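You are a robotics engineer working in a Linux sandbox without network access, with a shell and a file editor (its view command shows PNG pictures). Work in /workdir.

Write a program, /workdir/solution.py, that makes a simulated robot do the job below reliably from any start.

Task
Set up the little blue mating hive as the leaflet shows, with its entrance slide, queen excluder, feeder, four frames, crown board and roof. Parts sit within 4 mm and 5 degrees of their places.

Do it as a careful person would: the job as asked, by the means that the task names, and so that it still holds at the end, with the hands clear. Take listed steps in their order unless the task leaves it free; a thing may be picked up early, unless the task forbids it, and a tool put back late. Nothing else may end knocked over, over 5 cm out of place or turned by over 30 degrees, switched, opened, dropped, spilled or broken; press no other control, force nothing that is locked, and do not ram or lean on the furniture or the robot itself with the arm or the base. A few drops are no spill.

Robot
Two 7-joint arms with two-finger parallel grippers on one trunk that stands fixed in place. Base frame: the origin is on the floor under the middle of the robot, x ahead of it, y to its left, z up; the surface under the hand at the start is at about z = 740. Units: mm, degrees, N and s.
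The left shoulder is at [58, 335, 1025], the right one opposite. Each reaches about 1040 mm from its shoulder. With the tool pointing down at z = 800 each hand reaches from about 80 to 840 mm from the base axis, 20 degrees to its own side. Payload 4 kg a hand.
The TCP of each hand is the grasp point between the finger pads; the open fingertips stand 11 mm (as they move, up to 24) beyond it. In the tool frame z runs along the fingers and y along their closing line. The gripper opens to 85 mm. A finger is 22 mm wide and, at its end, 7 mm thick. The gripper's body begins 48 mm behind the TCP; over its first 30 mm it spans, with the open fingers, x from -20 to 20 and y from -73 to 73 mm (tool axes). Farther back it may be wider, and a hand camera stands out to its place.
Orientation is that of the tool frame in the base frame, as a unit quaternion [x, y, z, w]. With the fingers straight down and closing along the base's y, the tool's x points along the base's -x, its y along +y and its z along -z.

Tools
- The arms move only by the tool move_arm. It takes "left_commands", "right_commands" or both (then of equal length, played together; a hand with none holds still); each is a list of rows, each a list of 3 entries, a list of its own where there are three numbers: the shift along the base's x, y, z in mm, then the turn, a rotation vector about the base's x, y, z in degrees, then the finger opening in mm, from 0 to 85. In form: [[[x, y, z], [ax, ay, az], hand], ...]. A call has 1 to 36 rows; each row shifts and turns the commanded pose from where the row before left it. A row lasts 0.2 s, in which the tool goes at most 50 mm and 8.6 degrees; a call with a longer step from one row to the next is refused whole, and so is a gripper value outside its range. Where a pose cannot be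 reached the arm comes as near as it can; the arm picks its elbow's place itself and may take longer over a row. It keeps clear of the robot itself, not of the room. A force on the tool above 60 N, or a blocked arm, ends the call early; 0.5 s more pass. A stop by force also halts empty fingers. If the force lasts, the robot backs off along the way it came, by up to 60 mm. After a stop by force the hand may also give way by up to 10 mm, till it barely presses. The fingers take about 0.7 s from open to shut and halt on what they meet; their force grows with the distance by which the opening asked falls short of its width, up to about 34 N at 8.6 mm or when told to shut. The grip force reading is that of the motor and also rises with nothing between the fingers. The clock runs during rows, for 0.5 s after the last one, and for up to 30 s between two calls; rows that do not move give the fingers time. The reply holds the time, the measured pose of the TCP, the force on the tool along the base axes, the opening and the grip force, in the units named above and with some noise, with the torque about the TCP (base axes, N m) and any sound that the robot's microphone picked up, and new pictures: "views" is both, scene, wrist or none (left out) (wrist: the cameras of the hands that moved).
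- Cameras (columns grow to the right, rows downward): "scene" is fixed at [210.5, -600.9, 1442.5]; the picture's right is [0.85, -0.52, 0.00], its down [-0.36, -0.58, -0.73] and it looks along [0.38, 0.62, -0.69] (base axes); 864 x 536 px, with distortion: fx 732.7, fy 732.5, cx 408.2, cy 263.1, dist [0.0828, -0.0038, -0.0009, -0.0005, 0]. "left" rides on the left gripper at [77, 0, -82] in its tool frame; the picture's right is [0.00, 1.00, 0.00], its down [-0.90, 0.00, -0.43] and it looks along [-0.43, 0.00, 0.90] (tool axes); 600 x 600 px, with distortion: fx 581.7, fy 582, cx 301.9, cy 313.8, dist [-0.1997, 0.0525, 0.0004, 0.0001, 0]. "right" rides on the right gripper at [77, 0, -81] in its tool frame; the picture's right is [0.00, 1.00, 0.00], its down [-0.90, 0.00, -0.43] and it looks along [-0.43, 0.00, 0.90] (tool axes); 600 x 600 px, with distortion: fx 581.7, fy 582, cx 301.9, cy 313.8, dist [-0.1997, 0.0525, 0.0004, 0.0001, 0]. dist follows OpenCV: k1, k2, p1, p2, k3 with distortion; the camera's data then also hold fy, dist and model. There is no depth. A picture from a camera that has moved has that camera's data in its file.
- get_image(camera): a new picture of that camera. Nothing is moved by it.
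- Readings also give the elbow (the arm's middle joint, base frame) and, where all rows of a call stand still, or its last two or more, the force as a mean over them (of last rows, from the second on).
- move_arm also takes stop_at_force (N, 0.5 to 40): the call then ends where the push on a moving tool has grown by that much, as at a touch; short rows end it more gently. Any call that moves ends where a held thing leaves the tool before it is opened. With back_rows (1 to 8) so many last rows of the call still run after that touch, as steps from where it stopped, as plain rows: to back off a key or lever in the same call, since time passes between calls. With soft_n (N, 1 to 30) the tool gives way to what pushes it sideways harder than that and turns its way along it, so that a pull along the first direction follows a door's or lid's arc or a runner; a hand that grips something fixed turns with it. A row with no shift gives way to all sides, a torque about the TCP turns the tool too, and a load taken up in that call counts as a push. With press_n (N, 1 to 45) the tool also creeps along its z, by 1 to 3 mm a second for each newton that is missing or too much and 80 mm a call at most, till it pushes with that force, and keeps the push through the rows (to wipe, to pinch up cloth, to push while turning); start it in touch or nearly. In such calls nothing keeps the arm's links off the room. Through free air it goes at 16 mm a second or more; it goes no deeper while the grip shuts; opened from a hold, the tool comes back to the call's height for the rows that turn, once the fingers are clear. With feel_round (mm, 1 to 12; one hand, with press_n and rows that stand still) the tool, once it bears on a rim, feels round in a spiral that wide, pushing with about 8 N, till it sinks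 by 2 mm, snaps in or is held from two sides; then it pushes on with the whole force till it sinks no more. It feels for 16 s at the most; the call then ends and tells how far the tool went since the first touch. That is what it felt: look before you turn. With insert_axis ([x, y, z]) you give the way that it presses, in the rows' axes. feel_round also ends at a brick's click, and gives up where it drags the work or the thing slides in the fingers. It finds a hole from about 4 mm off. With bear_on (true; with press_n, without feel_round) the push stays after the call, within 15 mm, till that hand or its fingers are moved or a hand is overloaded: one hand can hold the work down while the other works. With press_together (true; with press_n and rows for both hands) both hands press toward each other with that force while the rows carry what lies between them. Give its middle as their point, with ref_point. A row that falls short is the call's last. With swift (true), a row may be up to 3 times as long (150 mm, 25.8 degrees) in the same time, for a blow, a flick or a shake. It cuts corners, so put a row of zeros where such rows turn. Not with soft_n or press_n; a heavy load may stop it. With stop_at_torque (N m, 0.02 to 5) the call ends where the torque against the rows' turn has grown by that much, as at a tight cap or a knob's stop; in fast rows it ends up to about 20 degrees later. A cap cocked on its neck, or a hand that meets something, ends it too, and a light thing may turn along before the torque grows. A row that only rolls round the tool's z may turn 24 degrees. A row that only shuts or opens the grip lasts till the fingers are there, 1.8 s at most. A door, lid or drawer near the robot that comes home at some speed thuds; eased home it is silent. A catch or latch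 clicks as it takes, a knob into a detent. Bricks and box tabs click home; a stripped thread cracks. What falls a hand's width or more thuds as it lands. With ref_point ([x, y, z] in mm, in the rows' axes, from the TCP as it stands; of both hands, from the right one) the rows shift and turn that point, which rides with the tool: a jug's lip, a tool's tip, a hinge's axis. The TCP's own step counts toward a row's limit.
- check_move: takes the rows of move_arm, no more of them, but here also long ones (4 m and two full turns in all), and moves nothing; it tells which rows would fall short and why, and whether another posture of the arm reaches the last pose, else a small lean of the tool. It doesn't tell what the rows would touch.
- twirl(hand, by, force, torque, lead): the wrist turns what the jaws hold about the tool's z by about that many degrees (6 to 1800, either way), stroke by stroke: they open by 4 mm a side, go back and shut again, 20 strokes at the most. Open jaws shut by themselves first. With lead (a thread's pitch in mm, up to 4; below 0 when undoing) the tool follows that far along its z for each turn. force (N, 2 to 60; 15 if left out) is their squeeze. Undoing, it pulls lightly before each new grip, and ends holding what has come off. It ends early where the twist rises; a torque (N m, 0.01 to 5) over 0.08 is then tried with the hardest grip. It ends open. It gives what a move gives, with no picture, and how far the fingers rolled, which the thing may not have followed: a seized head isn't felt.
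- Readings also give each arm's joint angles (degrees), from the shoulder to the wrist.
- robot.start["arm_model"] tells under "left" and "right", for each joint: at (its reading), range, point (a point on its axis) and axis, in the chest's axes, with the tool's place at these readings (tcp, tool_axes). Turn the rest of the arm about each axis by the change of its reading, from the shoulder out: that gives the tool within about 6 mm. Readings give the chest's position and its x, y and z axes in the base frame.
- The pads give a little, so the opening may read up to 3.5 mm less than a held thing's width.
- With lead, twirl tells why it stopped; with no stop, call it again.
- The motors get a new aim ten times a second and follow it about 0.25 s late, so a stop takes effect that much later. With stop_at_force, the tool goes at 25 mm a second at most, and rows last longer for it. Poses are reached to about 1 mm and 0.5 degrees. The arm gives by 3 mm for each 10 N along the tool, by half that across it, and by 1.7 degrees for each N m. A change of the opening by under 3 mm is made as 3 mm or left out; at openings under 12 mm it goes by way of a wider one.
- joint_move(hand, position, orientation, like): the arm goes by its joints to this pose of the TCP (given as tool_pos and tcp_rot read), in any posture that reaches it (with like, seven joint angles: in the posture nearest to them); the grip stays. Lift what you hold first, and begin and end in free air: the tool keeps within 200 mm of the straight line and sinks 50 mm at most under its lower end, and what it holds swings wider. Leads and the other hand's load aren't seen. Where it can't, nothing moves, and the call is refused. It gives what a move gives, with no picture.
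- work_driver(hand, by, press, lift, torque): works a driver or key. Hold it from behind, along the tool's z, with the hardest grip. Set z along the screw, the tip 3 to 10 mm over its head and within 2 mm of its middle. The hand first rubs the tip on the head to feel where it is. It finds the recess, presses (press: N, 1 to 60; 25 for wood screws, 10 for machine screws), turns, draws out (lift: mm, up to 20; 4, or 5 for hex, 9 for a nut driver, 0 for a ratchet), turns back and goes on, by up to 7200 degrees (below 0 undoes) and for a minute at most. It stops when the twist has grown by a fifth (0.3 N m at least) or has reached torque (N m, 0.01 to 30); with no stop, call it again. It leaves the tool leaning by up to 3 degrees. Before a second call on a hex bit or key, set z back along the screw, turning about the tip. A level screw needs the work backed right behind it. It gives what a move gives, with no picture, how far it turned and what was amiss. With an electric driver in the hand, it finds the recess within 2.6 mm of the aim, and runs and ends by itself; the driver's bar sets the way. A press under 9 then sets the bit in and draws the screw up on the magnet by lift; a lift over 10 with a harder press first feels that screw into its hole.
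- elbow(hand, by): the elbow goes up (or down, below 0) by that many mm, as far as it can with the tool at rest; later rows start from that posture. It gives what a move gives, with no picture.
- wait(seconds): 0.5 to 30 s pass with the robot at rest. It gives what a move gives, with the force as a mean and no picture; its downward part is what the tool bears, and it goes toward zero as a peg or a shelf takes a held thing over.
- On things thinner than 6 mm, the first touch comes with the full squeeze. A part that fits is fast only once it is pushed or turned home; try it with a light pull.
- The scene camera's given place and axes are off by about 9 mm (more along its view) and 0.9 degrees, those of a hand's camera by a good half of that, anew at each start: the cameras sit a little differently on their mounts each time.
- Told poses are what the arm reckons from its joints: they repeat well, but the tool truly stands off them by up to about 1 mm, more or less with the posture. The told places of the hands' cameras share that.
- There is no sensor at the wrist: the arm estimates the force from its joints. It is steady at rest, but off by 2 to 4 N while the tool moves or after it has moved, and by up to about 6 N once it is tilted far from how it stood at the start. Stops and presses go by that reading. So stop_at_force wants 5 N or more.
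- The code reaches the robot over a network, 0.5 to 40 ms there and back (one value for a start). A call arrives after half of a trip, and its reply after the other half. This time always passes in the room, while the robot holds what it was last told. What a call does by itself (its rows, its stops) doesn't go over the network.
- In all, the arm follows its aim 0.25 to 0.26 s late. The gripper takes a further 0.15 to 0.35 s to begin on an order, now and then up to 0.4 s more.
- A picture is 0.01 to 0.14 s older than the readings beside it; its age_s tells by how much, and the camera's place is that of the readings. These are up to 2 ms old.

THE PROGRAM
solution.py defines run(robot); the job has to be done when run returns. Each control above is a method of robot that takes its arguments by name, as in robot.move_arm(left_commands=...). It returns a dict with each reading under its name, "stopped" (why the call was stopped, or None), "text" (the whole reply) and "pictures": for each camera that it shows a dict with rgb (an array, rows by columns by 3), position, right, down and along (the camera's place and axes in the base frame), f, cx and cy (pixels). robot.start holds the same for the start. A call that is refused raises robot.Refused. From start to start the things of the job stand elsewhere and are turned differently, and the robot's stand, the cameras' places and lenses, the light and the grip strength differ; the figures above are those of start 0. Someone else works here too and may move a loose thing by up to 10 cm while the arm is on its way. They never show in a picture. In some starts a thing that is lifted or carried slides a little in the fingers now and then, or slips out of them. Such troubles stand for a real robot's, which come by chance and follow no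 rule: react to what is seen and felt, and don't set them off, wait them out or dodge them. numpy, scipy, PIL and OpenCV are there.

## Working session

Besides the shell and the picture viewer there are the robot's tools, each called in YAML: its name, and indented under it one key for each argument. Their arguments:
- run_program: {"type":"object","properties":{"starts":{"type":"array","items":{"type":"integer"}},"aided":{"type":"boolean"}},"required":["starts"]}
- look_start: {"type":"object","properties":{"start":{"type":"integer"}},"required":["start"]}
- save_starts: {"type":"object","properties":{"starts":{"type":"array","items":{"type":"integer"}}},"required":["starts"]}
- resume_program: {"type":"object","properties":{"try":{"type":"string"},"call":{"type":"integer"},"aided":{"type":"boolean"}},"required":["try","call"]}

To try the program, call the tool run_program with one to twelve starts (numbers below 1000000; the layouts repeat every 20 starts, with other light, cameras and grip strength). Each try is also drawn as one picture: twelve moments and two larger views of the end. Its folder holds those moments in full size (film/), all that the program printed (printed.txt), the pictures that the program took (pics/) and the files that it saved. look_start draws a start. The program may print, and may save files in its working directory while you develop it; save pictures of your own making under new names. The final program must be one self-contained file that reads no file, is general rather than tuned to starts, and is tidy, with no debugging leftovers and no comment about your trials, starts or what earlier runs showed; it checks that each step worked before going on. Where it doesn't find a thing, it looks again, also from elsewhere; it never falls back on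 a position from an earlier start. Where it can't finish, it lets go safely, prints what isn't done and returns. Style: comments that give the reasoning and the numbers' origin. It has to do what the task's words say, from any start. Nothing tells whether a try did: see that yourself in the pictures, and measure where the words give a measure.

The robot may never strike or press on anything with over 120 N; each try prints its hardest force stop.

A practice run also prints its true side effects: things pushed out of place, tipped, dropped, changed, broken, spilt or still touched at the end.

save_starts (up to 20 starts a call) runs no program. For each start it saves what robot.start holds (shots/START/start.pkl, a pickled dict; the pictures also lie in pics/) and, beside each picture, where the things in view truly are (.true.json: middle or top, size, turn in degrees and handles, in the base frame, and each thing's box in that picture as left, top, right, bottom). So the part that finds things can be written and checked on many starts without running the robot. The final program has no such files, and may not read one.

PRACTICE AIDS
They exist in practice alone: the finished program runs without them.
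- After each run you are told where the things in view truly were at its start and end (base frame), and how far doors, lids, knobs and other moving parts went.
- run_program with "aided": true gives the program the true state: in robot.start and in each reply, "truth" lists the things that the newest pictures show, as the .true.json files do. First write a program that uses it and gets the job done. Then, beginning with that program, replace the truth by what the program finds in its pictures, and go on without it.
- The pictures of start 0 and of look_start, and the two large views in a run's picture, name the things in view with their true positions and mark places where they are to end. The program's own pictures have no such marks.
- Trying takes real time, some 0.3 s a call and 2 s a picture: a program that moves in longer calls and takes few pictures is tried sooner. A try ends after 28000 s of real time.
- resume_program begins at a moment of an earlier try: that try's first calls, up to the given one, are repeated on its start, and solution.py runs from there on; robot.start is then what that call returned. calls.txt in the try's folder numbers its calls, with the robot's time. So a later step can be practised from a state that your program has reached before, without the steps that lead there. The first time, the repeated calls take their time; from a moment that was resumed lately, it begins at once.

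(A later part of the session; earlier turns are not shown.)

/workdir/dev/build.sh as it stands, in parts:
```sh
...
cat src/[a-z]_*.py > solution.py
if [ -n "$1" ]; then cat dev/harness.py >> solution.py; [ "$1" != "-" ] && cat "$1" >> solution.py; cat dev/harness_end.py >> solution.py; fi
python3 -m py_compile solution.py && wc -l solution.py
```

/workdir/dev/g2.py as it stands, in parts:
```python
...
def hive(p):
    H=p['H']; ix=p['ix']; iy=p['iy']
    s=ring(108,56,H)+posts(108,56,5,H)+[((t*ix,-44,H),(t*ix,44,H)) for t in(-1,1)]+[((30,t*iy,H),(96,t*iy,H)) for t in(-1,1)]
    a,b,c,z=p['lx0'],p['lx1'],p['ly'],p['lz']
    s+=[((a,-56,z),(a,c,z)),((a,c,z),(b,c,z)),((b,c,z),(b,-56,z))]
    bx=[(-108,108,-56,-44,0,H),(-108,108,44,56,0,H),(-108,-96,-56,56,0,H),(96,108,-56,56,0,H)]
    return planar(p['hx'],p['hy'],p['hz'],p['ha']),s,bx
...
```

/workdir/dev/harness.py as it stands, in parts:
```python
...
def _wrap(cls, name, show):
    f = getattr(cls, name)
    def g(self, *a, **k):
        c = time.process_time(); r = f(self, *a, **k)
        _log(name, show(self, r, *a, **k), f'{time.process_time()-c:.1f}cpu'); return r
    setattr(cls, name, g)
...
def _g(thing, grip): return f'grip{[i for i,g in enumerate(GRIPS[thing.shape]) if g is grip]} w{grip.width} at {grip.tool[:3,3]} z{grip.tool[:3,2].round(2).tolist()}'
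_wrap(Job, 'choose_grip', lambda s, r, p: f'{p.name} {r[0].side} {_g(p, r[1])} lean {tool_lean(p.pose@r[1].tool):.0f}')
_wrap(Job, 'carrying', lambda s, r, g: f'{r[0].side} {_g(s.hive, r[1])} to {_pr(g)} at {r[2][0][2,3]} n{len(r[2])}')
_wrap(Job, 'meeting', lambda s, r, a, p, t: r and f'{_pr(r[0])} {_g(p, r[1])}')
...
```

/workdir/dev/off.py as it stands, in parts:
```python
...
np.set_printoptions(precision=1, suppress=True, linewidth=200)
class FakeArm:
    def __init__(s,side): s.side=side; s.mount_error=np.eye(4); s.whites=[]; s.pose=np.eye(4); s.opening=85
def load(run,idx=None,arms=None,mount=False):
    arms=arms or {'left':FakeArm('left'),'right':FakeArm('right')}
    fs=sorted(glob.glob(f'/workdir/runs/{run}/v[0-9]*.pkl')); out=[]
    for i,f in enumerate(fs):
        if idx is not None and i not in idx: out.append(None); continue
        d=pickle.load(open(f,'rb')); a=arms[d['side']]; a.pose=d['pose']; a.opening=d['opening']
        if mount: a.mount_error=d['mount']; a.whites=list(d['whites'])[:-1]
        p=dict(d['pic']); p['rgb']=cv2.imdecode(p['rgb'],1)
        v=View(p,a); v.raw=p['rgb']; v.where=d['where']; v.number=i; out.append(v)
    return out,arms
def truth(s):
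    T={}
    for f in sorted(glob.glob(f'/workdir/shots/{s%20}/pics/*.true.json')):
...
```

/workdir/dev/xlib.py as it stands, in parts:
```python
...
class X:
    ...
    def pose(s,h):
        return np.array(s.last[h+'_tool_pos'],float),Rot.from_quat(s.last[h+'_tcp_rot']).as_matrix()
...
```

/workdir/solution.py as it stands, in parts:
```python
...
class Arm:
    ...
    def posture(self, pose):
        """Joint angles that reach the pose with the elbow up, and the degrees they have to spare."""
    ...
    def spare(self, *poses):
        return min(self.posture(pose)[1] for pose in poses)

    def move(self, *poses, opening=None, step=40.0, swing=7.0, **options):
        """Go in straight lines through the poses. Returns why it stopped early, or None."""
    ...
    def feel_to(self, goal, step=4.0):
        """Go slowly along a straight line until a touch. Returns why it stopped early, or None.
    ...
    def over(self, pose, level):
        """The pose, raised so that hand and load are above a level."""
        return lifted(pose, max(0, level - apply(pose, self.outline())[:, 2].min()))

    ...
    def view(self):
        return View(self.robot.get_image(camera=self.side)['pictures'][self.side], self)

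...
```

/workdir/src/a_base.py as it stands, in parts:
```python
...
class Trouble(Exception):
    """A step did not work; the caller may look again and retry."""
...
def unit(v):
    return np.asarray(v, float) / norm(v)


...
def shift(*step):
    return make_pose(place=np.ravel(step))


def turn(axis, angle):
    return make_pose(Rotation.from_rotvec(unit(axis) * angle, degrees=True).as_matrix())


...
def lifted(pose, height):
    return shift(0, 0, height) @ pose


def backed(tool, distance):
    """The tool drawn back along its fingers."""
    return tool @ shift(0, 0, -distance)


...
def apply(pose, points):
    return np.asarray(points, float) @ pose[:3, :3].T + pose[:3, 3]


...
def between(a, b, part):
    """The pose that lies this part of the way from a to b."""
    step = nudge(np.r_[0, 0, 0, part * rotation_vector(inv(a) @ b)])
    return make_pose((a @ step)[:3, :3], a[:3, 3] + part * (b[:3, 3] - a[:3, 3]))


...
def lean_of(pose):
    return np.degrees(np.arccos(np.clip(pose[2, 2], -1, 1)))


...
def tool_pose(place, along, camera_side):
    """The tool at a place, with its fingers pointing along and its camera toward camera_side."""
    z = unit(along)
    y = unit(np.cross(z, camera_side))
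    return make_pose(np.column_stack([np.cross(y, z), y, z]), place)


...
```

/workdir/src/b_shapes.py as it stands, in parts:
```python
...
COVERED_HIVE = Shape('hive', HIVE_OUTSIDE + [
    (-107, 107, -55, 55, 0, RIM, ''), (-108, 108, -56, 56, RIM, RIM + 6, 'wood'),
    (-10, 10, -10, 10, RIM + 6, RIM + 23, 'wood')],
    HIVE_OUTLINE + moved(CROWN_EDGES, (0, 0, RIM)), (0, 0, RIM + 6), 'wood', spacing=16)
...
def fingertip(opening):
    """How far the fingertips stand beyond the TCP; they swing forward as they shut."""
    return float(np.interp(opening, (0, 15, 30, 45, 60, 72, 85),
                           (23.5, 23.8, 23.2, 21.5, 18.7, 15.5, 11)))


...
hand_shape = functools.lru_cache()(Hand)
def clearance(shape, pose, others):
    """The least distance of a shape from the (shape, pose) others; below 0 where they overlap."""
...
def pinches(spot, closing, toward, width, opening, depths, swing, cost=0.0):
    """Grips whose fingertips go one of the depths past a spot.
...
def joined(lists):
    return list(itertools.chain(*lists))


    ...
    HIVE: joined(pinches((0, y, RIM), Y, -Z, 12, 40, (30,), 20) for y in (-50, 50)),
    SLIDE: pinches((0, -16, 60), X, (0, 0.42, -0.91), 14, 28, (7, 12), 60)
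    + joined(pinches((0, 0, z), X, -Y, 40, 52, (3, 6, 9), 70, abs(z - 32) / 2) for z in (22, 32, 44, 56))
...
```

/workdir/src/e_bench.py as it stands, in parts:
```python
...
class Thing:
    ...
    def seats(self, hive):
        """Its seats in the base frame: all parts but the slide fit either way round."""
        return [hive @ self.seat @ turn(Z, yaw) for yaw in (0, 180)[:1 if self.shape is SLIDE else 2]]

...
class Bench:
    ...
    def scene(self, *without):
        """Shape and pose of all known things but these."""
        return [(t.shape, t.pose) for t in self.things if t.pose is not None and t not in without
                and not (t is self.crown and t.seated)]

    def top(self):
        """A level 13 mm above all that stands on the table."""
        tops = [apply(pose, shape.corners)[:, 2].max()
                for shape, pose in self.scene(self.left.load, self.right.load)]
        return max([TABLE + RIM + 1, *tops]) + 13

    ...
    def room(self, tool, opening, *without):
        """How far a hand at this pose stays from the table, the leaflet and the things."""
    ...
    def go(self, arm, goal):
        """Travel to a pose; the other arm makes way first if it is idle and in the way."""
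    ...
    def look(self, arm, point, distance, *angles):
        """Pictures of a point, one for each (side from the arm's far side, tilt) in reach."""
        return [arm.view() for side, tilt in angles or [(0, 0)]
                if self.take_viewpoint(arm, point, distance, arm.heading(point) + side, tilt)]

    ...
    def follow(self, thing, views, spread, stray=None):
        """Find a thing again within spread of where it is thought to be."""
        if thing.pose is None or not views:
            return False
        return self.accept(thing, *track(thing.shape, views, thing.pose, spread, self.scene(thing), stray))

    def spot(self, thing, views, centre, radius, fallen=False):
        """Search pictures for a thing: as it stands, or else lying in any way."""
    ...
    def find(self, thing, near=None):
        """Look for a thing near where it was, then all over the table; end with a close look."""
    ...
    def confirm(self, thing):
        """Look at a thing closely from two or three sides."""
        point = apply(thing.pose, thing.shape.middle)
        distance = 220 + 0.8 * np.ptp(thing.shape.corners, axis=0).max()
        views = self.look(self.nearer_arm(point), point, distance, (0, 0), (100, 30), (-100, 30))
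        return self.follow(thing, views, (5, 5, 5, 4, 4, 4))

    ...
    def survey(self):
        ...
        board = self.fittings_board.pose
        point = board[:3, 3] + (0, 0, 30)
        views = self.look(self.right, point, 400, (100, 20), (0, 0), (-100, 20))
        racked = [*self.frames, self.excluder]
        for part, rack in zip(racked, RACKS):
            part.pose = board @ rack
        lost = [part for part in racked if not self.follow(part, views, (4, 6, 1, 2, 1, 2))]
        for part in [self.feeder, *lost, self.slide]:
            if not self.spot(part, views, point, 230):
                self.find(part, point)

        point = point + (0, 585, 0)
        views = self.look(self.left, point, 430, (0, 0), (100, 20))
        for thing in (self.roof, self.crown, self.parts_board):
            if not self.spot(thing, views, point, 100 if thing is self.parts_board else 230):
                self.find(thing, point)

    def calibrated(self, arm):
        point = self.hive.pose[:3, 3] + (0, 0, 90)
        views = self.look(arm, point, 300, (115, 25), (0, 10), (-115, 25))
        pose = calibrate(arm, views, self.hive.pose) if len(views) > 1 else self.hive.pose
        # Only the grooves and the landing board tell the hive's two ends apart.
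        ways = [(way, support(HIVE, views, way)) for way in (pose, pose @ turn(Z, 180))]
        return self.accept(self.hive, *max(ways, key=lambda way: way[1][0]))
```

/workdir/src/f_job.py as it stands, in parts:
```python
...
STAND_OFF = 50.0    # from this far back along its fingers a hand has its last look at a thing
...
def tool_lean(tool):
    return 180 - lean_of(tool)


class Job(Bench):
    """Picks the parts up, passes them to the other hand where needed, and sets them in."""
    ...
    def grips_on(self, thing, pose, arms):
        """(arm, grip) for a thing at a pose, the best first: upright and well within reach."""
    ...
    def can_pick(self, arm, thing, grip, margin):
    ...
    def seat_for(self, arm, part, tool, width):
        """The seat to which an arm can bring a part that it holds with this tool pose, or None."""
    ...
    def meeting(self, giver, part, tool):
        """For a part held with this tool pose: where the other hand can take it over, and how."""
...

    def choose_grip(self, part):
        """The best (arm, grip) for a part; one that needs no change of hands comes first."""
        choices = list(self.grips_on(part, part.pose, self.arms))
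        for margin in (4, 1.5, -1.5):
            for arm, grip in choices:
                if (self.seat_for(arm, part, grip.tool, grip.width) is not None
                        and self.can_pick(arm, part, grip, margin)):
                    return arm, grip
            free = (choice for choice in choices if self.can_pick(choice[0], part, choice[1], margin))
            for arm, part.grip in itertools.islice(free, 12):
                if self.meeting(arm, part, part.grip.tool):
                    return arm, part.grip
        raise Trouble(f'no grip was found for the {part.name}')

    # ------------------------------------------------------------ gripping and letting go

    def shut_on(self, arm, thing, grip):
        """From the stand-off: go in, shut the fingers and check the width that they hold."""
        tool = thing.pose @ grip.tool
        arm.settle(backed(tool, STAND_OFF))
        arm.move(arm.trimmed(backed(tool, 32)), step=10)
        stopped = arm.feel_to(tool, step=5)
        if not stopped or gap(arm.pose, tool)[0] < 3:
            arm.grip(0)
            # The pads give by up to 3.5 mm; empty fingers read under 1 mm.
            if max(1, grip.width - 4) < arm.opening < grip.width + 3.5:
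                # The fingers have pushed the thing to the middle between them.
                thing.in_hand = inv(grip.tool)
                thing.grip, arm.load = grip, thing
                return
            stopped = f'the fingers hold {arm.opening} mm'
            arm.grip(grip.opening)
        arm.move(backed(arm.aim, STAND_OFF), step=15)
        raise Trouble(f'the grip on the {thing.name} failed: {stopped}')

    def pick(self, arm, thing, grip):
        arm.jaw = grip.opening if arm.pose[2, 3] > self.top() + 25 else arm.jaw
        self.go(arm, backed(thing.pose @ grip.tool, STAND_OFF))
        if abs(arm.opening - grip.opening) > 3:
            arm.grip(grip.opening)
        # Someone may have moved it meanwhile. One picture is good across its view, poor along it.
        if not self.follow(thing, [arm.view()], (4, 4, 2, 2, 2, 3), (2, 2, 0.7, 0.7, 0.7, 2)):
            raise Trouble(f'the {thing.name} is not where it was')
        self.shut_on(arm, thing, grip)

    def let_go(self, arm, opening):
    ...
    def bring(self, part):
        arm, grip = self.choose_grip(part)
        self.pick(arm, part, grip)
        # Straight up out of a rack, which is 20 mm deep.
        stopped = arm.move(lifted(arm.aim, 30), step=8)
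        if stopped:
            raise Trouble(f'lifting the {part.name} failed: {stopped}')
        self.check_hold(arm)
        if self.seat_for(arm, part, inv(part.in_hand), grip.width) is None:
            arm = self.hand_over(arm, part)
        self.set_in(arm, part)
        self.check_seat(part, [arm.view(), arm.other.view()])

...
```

```bash
cd /workdir && head -40 runs/010_start0/printed.txt; cat runs/010_start0/calls.txt | head -60 | cut -c1-150
python3 - <<'EOF'
s=open('/workdir/dev/off.py').read()
s=s.replace('''class FakeArm:
    def __init__(s,side): s.side=side; s.mount_error=np.eye(4); s.whites=[]; s.pose=np.eye(4); s.opening=85
''','''class FakeArm:
    def __init__(s,side): s.side=side; s.mount_error=np.eye(4); s.whites=[]; s.pose=np.eye(4); s.opening=85; s.other=s
    @property
    def shape(s): return hand_shape(round(s.opening))
class FakeRobot:
    def __init__(s,n=0): s.start=pickle.load(open(f'/workdir/shots/{n}/start.pkl','rb'))
def job_at(run,n):
    d=pickle.load(open(f'/workdir/runs/{run}/v{n:03d}.pkl','rb')); j=Job(FakeRobot())
    for t,p,s in zip(j.things,d['things'],d['seated']): t.pose=p; t.seated=s
    a=j.left if d['side']=='left' else j.right
    a.pose=a.aim=d['pose']; a.opening=d['opening']; a.other.pose,a.other.opening=d['other']; a.other.aim=a.other.pose
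    if j.crown.seated: j.hive.shape=COVERED_HIVE
    return j
''')
s=s.replace("a.opening=d['opening']\n        if mount","a.opening=d['opening']\n        a.other=FakeArm('x'); a.other.pose,a.other.opening=d.get('other',(np.eye(4),85))\n        if mount")
s=s.replace("v.where=d['where'];","v.where=d['where']; v.things=d.get('things');")
open('/workdir/dev/off.py','w').write(s)
EOF
cd dev && cat > t9.py <<'EOF'
from off import *
j=job_at('010_start0',22); p=j.slide
ch=list(j.grips_on(p,p.pose,j.arms)); print(len(ch))
for arm,g in ch[:12]:
    tool=p.pose@g.tool
    print(arm.side,g.width,g.tool[:3,3],round(tool_lean(tool)),j.can_pick(arm,p,g,1.5),[round(j.room(backed(tool,b),g.opening,p),1) for b in (0,6,20,50)],round(j.room(tool,round(g.width),p),1))
for seat in p.seats(j.hive.pose):
    for arm,g in list(j.grips_on(p,seat,j.arms))[:14]:
        print('seat',arm.side,g.width,g.tool[:3,3],g.tool[:3,0].round(1),round(tool_lean(seat@g.tool)),j.seat_for(arm,p,g.tool,g.width) is not None,round(j.room(seat@g.tool,round(g.width),p),1),round(arm.spare(seat@g.tool)))
EOF
python3 t9.py
```

```text
[5 14s]     OK  hive (605.3 78.0 737.7 y97.8 l0.2) 0.93/0.94  v0 spot
[11 32s]     OK  hive (603.4 80.5 739.7 y98.1 l0.1) 0.97/0.80 moved [ 2.7  1.5 -0.3] [-0.  -0.1  0.2] v3 g
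[11 32s] calibrated right [-2.7 -0.5 -3.4] [-0.1  0.  -0.2] 3.9cpu
[18 52s]     OK  hive (602.8 81.5 740.0 y98.0 l0.1) 0.97/0.89 moved [1.1 0.5 0. ] [-0.  -0.  -0.1] v6 g
[18 52s] calibrated left [1.1 4.  8.3] [ 0.   0.6 -0. ] 4.0cpu
[21 64s]     OK  fittings board (555.9 -217.4 738.0 y-87.6 l0.1) 0.88/0.99  v7 spot
[29 81s]     OK  frame (616.5 -109.3 747.6 y-87.6 l0.3) 0.88/0.93 moved [-0.5  0.   1.6] [ 0.2  0.3 -0. ] v10 survey
[29 81s]     OK  frame (618.5 -159.5 747.3 y-87.6 l0.1) 0.88/0.98 moved [-0.2 -0.   1.4] [-0.   0.1 -0. ] v10 survey
[29 81s]     OK  frame (621.0 -210.0 747.3 y-87.7 l0.3) 0.93/0.99 moved [0.3 0.4 1.4] [ 0.3 -0.2 -0.1] v10 survey
[29 81s]     OK  frame (622.9 -259.9 747.4 y-87.8 l0.2) 0.92/0.99 moved [0.3 0.1 1.5] [ 0.1 -0.2 -0.2] v10 survey
[29 81s]     OK  queen excluder (625.3 -319.2 747.6 y-87.6 l1.6) 0.97/0.53 moved [-0.4  0.1  1.7] [0.3 1.6 0. ] v10 survey
[29 81s]     OK  feeder (468.9 -93.6 747.6 y5.5 l0.2) 0.93/0.75  v10 spot
[29 81s]     OK  entrance slide (535.0 -254.5 749.7 y-17.5 l76.4) 0.83/0.93  v10 spot
[33 113s]     OK  roof (606.1 385.7 745.8 y86.6 l0.2) 0.99/0.80  v12 spot
[33 113s]     OK  crown board (449.6 395.2 747.9 y86.7 l0.2) 0.98/1.00  v12 spot
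[33 113s]     OK  parts board (534.0 390.2 738.7 y-93.3 l0.1) 0.80/0.96  v12 spot
[33 113s] carrying left grip[15] w12 at [  0.   50.  105.7] z[0.0, 0.0, -1.0] to (470.0 106.4 740.0 y-90.0 l0.0) at 760.0 n38 0.2cpu
[35 140s]     OK  hive (601.8 79.1 738.4 y97.9 l1.4) 0.88/0.98 moved [-2.2  1.2 -1.6] [ 0.7  1.2 -0.1] v13 pick
[43 150s] shut_on hive opening 12.0 F[-2.  -0.8  3.7] 0.0cpu
[56 182s]     OK  hive (467.2 107.0 740.2 y-89.8 l0.0) 0.97/0.68 moved [-0.2 -0.7  0.2] [0.  0.  0.1] v16 confirm
Trying again: no grip was found for the entrance slide
[62 205s]     OK  entrance slide (534.1 -257.4 749.4 y-16.7 l71.3) 0.91/0.88 moved [ 0. -1.  3.] [-5.1 -0.2  3.6] v19 find
[68 223s]     OK  entrance slide (534.1 -257.9 749.2 y-16.1 l69.5) 0.80/0.74 moved [ 0.1 -0.3  0.3] [-1.8  0.4  0.8] v22 confirm
Trying again: no grip was found for the entrance slide
[74 246s]     OK  entrance slide (534.2 -257.5 748.8 y-16.4 l71.3) 0.90/0.73 moved [ 0.  -0.2 -0.5] [ 1.8 -0.3  0. ] v25 find
[80 264s]     OK  entrance slide (534.2 -257.9 748.8 y-16.5 l69.3) 0.90/0.69 moved [ 0.1 -0.1  0.4] [-2.   0.  -0.3] v28 confirm
Trying again: no grip was found for the entrance slide
[86 287s]     OK  entrance slide (534.0 -257.8 748.3 y-16.1 l69.4) 0.91/0.85 moved [-0.2 -0.5 -0.2] [ 0.1 -0.1  1.3] v31 find
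[95 307s]     OK  entrance slide (534.0 -257.8 749.3 y-16.2 l69.4) 0.88/0.83 moved [-0.   1.   0.3] [ 0.   0.1 -0.6] v34 confirm
Trying again: no grip was found for the entrance slide
[101 329s]     OK  entrance slide (534.0 -257.6 748.7 y-16.1 l69.9) 0.94/0.85 moved [-0.  -0.6 -0.4] [ 0.5 -0.1  0.5] v37 find
[107 348s]     OK  entrance slide (534.0 -257.9 749.3 y-16.5 l69.4) 0.86/0.69 moved [0.  0.5 0.5] [-0.6 -0.1 -0.8] v40 confirm
Trying again: no grip was found for the entrance slide
[115 372s]     OK  entrance slide (534.0 -257.5 748.7 y-16.3 l69.7) 0.93/0.81 moved [-0.1 -0.4 -0.6] [0.3 0.  0.3] v43 find
[121 390s]     OK  entrance slide (533.8 -257.6 748.8 y-16.4 l70.1) 0.89/0.74 moved [-0.1 -0.   0.2] [ 0.4  0.2 -0.6] v46 confirm
Trying again: no grip was found for the entrance slide
[127 413s]     OK  entrance slide (534.1 -257.4 748.8 y-16.4 l69.8) 0.93/0.74 moved [ 0.2  0.2 -0.2] [-0.3 -0.2  0.6] v49 find
[136 433s]     OK  entrance slide (534.0 -257.9 749.1 y-16.1 l69.4) 0.88/0.71 moved [0.1 0.1 0.5] [-0.4  0.2  0.2] v52 confirm
Trying again: no grip was found for the entrance slide
[142 455s]     OK  entrance slide (534.3 -257.7 749.1 y-16.4 l69.3) 0.92/0.81 moved [ 0.2  0.1 -0.3] [-0.1 -0.2 -0.2] v55 find
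1 1.3 s move_arm
2 2.0 s move_arm
3 8.8 s joint_move
4 13.9 s move_arm
5 13.9 s get_image
6 22.8 s move_arm
7 22.8 s get_image
8 27.6 s move_arm
9 27.6 s get_image
10 32.4 s move_arm
11 32.4 s get_image
12 40.0 s move_arm
13 43.4 s move_arm
14 43.4 s get_image
15 47.6 s move_arm
16 47.6 s get_image
17 51.8 s move_arm
18 51.8 s get_image
19 60.5 s move_arm
20 63.5 s move_arm
21 63.5 s get_image
22 70.5 s move_arm
23 70.5 s get_image
24 72.0 s move_arm
25 72.8 s move_arm
26 77.1 s joint_move
27 77.2 s get_image
28 80.9 s move_arm
29 80.9 s get_image
30 109.3 s move_arm
31 109.3 s get_image
32 113.1 s move_arm
33 113.1 s get_image
34 140.5 s move_arm
35 140.6 s get_image
36 143.1 s move_arm
37 143.9 s move_arm
38 144.6 s move_arm
39 145.5 s move_arm
40 146.2 s move_arm
41 147.1 s move_arm
42 148.4 s move_arm
43 149.8 s move_arm
44 157.7 s move_arm
45 160.4 s move_arm
46 161.1 s move_arm
47 162.7 s move_arm
48 164.0 s move_arm
49 165.3 s move_arm
50 166.3 s move_arm
51 171.4 s move_arm
52 171.4 s get_image
53 175.2 s move_arm
54 175.2 s get_image
55 181.8 s move_arm
56 181.8 s get_image
57 195.4 s move_arm
58 195.4 s get_image
59 199.0 s move_arm
60 199.0 s get_image
378
right 40 [ 0.  12.9 34.3] 9 False [np.float64(-5.6), np.float64(-5.0), np.float64(-2.1), np.float64(3.9)] -2.1
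right 40 [ 0.  12.9 34.3] 9 False [np.float64(-7.7), np.float64(-5.0), np.float64(-2.1), np.float64(3.9)] -7.7
right 40 [ 0.  13.1 32. ] 19 False [np.float64(-14.5), np.float64(-15.9), np.float64(-16.5), np.float64(-6.1)] -14.5
right 40 [ 0.  13.1 32. ] 19 False [np.float64(-14.5), np.float64(-15.9), np.float64(-16.5), np.float64(-6.1)] -14.5
right 40 [ 0.  12.3 36.5] 2 False [np.float64(-5.7), np.float64(-5.6), np.float64(-0.8), np.float64(1.0)] -0.1
right 40 [ 0.  12.3 36.5] 2 False [np.float64(-5.7), np.float64(-5.6), np.float64(-0.8), np.float64(1.0)] -0.1
right 40 [ 0.  12.9 24.3] 9 False [np.float64(-11.5), np.float64(-11.9), np.float64(-11.9), np.float64(-5.1)] -11.5
right 40 [ 0.  12.9 24.3] 9 False [np.float64(-11.5), np.float64(-11.9), np.float64(-11.9), np.float64(-5.1)] -11.5
right 40 [ 0.  13.1 22. ] 19 False [np.float64(-17.6), np.float64(-19.3), np.float64(-19.3), np.float64(-6.1)] -17.5
right 40 [ 0.  13.1 22. ] 19 False [np.float64(-17.6), np.float64(-19.3), np.float64(-19.3), np.float64(-6.1)] -17.5
right 40 [ 0.  12.9 46.3] 9 False [np.float64(-7.5), np.float64(-4.6), np.float64(1.0), np.float64(5.5)] -3.7
right 40 [ 0.  12.9 46.3] 9 False [np.float64(-7.5), np.float64(-4.6), np.float64(1.0), np.float64(5.5)] -6.8
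seat left 14 [  0.  -14.9  71.7] [ 0.   1.  -0.1] 5 False -5.5 29
seat right 14 [  0.  -17.   71.7] [ 0.  -1.  -0.1] 5 True 0.8 41
seat right 14 [  0.  -17.   71.7] [-0.   1.   0.1] 5 True 0.8 41
seat left 14 [  0.  -17.   71.7] [ 0.  -1.  -0.1] 5 True 0.8 15
seat left 14 [  0.  -17.   71.7] [-0.   1.   0.1] 5 True 0.8 15
seat left 14 [  0.  -14.9  71.7] [-0.  -1.   0.1] 5 False -5.5 19
seat right 14 [  0.  -14.9  71.7] [-0.  -1.   0.1] 5 False -5.5 46
seat right 14 [  0.  -14.9  71.7] [ 0.   1.  -0.1] 5 False -5.5 50
seat left 14 [  0.  -14.5  76.7] [ 0.   1.  -0.1] 5 False -5.5 30
seat right 14 [  0.  -23.   75.2] [ 0.  -0.9 -0.4] 25 True 5.2 30
seat right 14 [  0.  -23.   75.2] [-0.   0.9  0.4] 25 True 5.2 30
seat right 14 [  0.  -20.3  76.2] [ 0.  -1.  -0.3] 15 True 5.7 34
seat right 14 [  0.  -20.3  76.2] [-0.   1.   0.3] 15 True 5.7 34
seat right 14 [  0.  -17.4  76.7] [ 0.  -1.  -0.1] 5 True 1.2 42
```

```bash
cd /workdir && python3 - <<'EOF'
s=open('src/f_job.py').read()
s=s.replace('''    def choose_grip(self, part):
        """The best (arm, grip) for a part; one that needs no change of hands comes first."""
        choices = list(self.grips_on(part, part.pose, self.arms))
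        for margin in (4, 1.5, -1.5):
''','''    def choose_grip(self, part, *margins):
        """The best (arm, grip) for a part, or None; one with no change of hands comes first."""
        choices = list(self.grips_on(part, part.pose, self.arms))
        for margin in margins:
''')
s=s.replace('''                    return arm, part.grip
        raise Trouble(f'no grip was found for the {part.name}')
''','''                    return arm, part.grip
        return None

    def choose_push(self, part):
        """An arm and the poses from and to which its shut fingers push a part into the open."""
        hand, itself, others = hand_shape(0), [(part.shape, part.pose)], self.scene(part)
        centre = apply(part.pose, part.shape.skin.mean(0))
        low = apply(part.pose, part.shape.corners)[:, 2].min()
        # Raised by 4 mm, the part is clear of what it lies on, but not of a board's edge.
        free = lifted(part.pose, 4)
        ranked = []
        for heading, arm, side, height in itertools.product(range(0, 360, 15), self.arms, (90, -90), (3, 11)):
            way = turn(Z, heading)[:3, 0]
            place = np.r_[centre[:2], low + height + fingertip(0)]
            tool = tool_pose(place, -Z, turn(Z, heading + side)[:3, 0])
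            if arm.spare(tool) < 10:
                continue
            # The fingers must meet a side of the part, not ride up a flat slope.
            back, higher = (next(d for d in range(0, 200, 2) if clearance(
                hand, shift(-d * way + up * Z) @ tool, itself) > 1) for up in (0, 4))
            start, end = shift(-(back + 4) * way) @ tool, shift((35 - back) * way) @ tool
            if (back == 0 or back - higher > 4 or arm.spare(start, end, arm.over(start, self.top())) < 3
                    or min(self.room(between(start, end, t), 0, part) for t in (0, 0.3, 0.6, 1)) < 2
                    or min(self.room(lifted(start, up), 0, part) for up in (20, 50)) < 3):
                continue
            gaps = [clearance(part.shape, shift(d * way) @ free, others) for d in (0, 8, 16, 25, 35)]
            if min(gaps) > min(gaps[0], 2) - 1.5:
                spacious = clearance(part.shape, lifted(shift(35 * way) @ free, 14), others)
                # Away from the table's front edge is safer.
                ranked.append((min(spacious, 18) + 4 * way[0] - height / 3, arm, start, end))
        return max(ranked, key=lambda r: r[0])[1:] if ranked else None
''')
s=s.replace('''        if not self.follow(thing, [arm.view()], (4, 4, 2, 2, 2, 3), (2, 2, 0.7, 0.7, 0.7, 2)):
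            raise Trouble(f'the {thing.name} is not where it was')
        self.shut_on(arm, thing, grip)
''','''        self.last_look(arm, thing)
        self.shut_on(arm, thing, grip)

    def last_look(self, arm, thing):
        """Someone may have moved the thing while the hand was on its way."""
        # One picture tells little about height and lean, so these stay nearly as they were.
        spread = (4, 4, 0.3, 0.1, 0.1, 3) if lean_of(thing.pose) < 5 else (1.5, 1.5, 1.5, 1, 1, 1)
        if not self.follow(thing, [arm.view()], spread):
            raise Trouble(f'the {thing.name} is not where it was')

    def push(self, part, arm, start, end):
        arm.grip(0)
        self.go(arm, backed(start, STAND_OFF))
        self.last_look(arm, part)
        if not arm.feel_to(start, step=5):
            arm.feel_to(end, step=5)
        arm.move(lifted(between(arm.aim, start, 0.1), 5), backed(arm.aim, STAND_OFF), step=12)
        part.pose = shift(arm.pose[:2, 3] - start[:2, 3], 0) @ part.pose if False else shift(*(arm.pose - start)[:2, 3], 0) @ part.pose
        self.find(part)
''')
s=s.replace("shift(arm.pose[:2, 3] - start[:2, 3], 0) @ part.pose if False else ","")
s=s.replace("        # Someone may have moved it meanwhile. One picture is good across its view, poor along it.\n","")
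s=s.replace('''        arm, grip = self.choose_grip(part)
        self.pick(arm, part, grip)
''','''        choice = self.choose_grip(part, 4, 1.5)
        push = None if choice or lean_of(part.pose) < 20 else self.choose_push(part)
        if push:
            return self.push(part, *push)
        # As a last resort the fingers may graze something: they give, and a touch stops them.
        choice = choice or self.choose_grip(part, -1.5)
        if not choice:
            raise Trouble(f'no grip was found for the {part.name}')
        arm, grip = choice
        self.pick(arm, part, grip)
''')
open('src/f_job.py','w').write(s)
s=open('src/e_bench.py').read()
s=s.replace('''            if not self.spot(part, views, point, 230):
                self.find(part, point)
''','''            if not (self.spot(part, views, point, 230) and (part is not self.slide or self.confirm(part))):
                self.find(part, point)
''')
s=s.replace('''        views = self.look(arm, point, 300, (115, 25), (0, 10), (-115, 25))
''','''        # Views from two distances tell a shifted camera from a turned one.
        views = joined(self.look(arm, point, distance, angles) for distance, angles in (
            (330, (115, 25)), (200, (0, 15)), (280, (-115, 25))))
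''')
open('src/e_bench.py','w').write(s)
s=open('src/b_shapes.py').read()
s=s.replace("pinches((0, -16, 60), X, (0, 0.42, -0.91), 14, 28, (7, 12), 60)","pinches((0, -16, 60), X, (0, 0.57, -0.82), 14, 28, (7, 12), 20)\n    + pinches((0, -11, 62), X, (0, 0.97, -0.26), 14, 28, (0, 3, 6), 20, 15)")
open('src/b_shapes.py','w').write(s)
s=open('dev/harness.py').read()
s=s.replace("lambda s, r, p: f'{p.name} {r[0].side}","lambda s, r, p, *m: r and f'{p.name} {r[0].side}")
s=s.replace("_wrap(Job, 'carrying'","_wrap(Job, 'choose_push', lambda s, r, p: r and f'{r[0].side} {r[1][:3,3]} -> {r[2][:3,3]}')\n_wrap(Job, 'carrying'")
open('dev/harness.py','w').write(s)
EOF
cd dev && cat > t9.py <<'EOF'
from off import *
j=job_at('010_start0',22); p=j.slide
t=time.time(); print(j.choose_grip(p,4,1.5),time.time()-t)
r=j.choose_push(p); print(r[0].side,r[1][:3,3],r[2][:3,3],time.time()-t)
p.pose=shift(35*unit(r[2][:3,3]-r[1][:3,3]))@p.pose
t=time.time(); c=j.choose_grip(p,4,1.5); print(c,time.time()-t)
pose,g=j.meeting(c[0],p,c[1].tool); print(pose.round(2),g,(pose@g.tool).round(2),(pose@c[1].tool).round(2),sep='\n')
print(j.left.posture(pose@g.tool),j.right.posture(pose@c[1].tool))
EOF
python3 t9.py
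```

```text
None 3.3393096923828125
right [ 498.1 -338.2  773.7] [ 517.6 -304.4  773.7] 5.465331792831421
None 3.389493703842163Traceback (most recent call last):
  File "/workdir/dev/t9.py", line 7, in <module>
    pose,g=j.meeting(c[0],p,c[1].tool); print(pose.round(2),g,(pose@g.tool).round(2),(pose@c[1].tool).round(2),sep='\n')
                     ~^^^
TypeError: 'NoneType' object is not subscriptable
```

```bash
cd /workdir/dev && cat > t9.py <<'EOF'
from off import *
j=job_at('010_start0',22); p=j.slide
p.pose=shift(35*unit([19.5,33.8,0]))@p.pose
ch=list(j.grips_on(p,p.pose,j.arms)); print(len(ch))
for arm,g in ch[:24:2]:
    tool=p.pose@g.tool; p.grip=g
    print(arm.side,g.width,g.tool[:3,3],round(tool_lean(tool)),j.can_pick(arm,p,g,1.5),np.array([j.room(backed(tool,b),g.opening,p) for b in (0,6,20,50)]),round(j.room(tool,round(g.width),p),1), j.meeting(arm,p,g.tool) is not None)
g=ch[0][1]; hold=[(hand_shape(40),g.tool),(hand_shape(52),g.tool)]
for _,t in j.grips_on(p,p.seats(j.hive.pose)[0],[j.left]):
    if t.width==14: print(t.tool[:3,3],t.tool[:3,2].round(2).tolist(),t.tool[:3,0].round(2).tolist(),j.seat_for(j.left,p,t.tool,14) is not None,np.array([clearance(hand_shape(28),backed(t.tool,b),hold) for b in (0,20,50)]))
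EOF
python3 t9.py
```

```text
384
right 40 [ 0.  12.9 34.3] 9 False [-19.7 -19.7 -17.4  -3.4] -18.1 True
right 40 [ 0.  13.1 32. ] 19 False [-16.3 -16.1 -14.4  -2.1] -16.4 True
right 40 [ 0.  12.3 36.5] 2 False [-20.  -20.  -19.8  -4.1] -18.7 True
right 40 [ 0.  12.9 24.3] 9 False [-16.9 -16.9 -16.4  -3.3] -15.6 True
right 40 [ 0.  13.1 22. ] 19 False [-12.  -12.9  -9.8  -4.7] -12.0 True
right 40 [ 0.  12.9 46.3] 9 False [-19.9 -19.9 -18.8  -3.1] -18.7 False
right 40 [ 0.  13.1 44. ] 19 False [-19.7 -19.7 -18.8  -3.4] -18.1 False
right 40 [ 0.  15.8 34.8] 9 False [-19.7 -19.7 -17.4  -3.4] -18.1 True
right 40 [ 0.  16.1 32. ] 19 False [-16.3 -14.9 -12.7  -1.9] -15.2 True
right 40 [ 0.  12.3 26.5] 2 False [-19.6 -19.6 -16.1  -3.4] -17.6 True
right 40 [ 0.  12.3 48.5] 2 False [-11.2 -11.2 -11.2  -2. ] -11.2 False
right 40 [ 0.  15.1 37.5] 2 False [-20.  -20.  -18.8  -4. ] -18.7 True
[  0.  -23.   75.2] [0.0, 0.42, -0.91] [0.0, -0.91, -0.42] True [12.7 32.7 62.7]
[  0.  -23.   75.2] [0.0, 0.42, -0.91] [-0.0, 0.91, 0.42] True [12.7 32.7 62.7]
[  0.  -20.3  76.2] [0.0, 0.26, -0.97] [0.0, -0.97, -0.26] True [12.9 32.9 62.9]
[  0.  -20.3  76.2] [0.0, 0.26, -0.97] [-0.0, 0.97, 0.26] True [12.9 32.9 62.9]
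```

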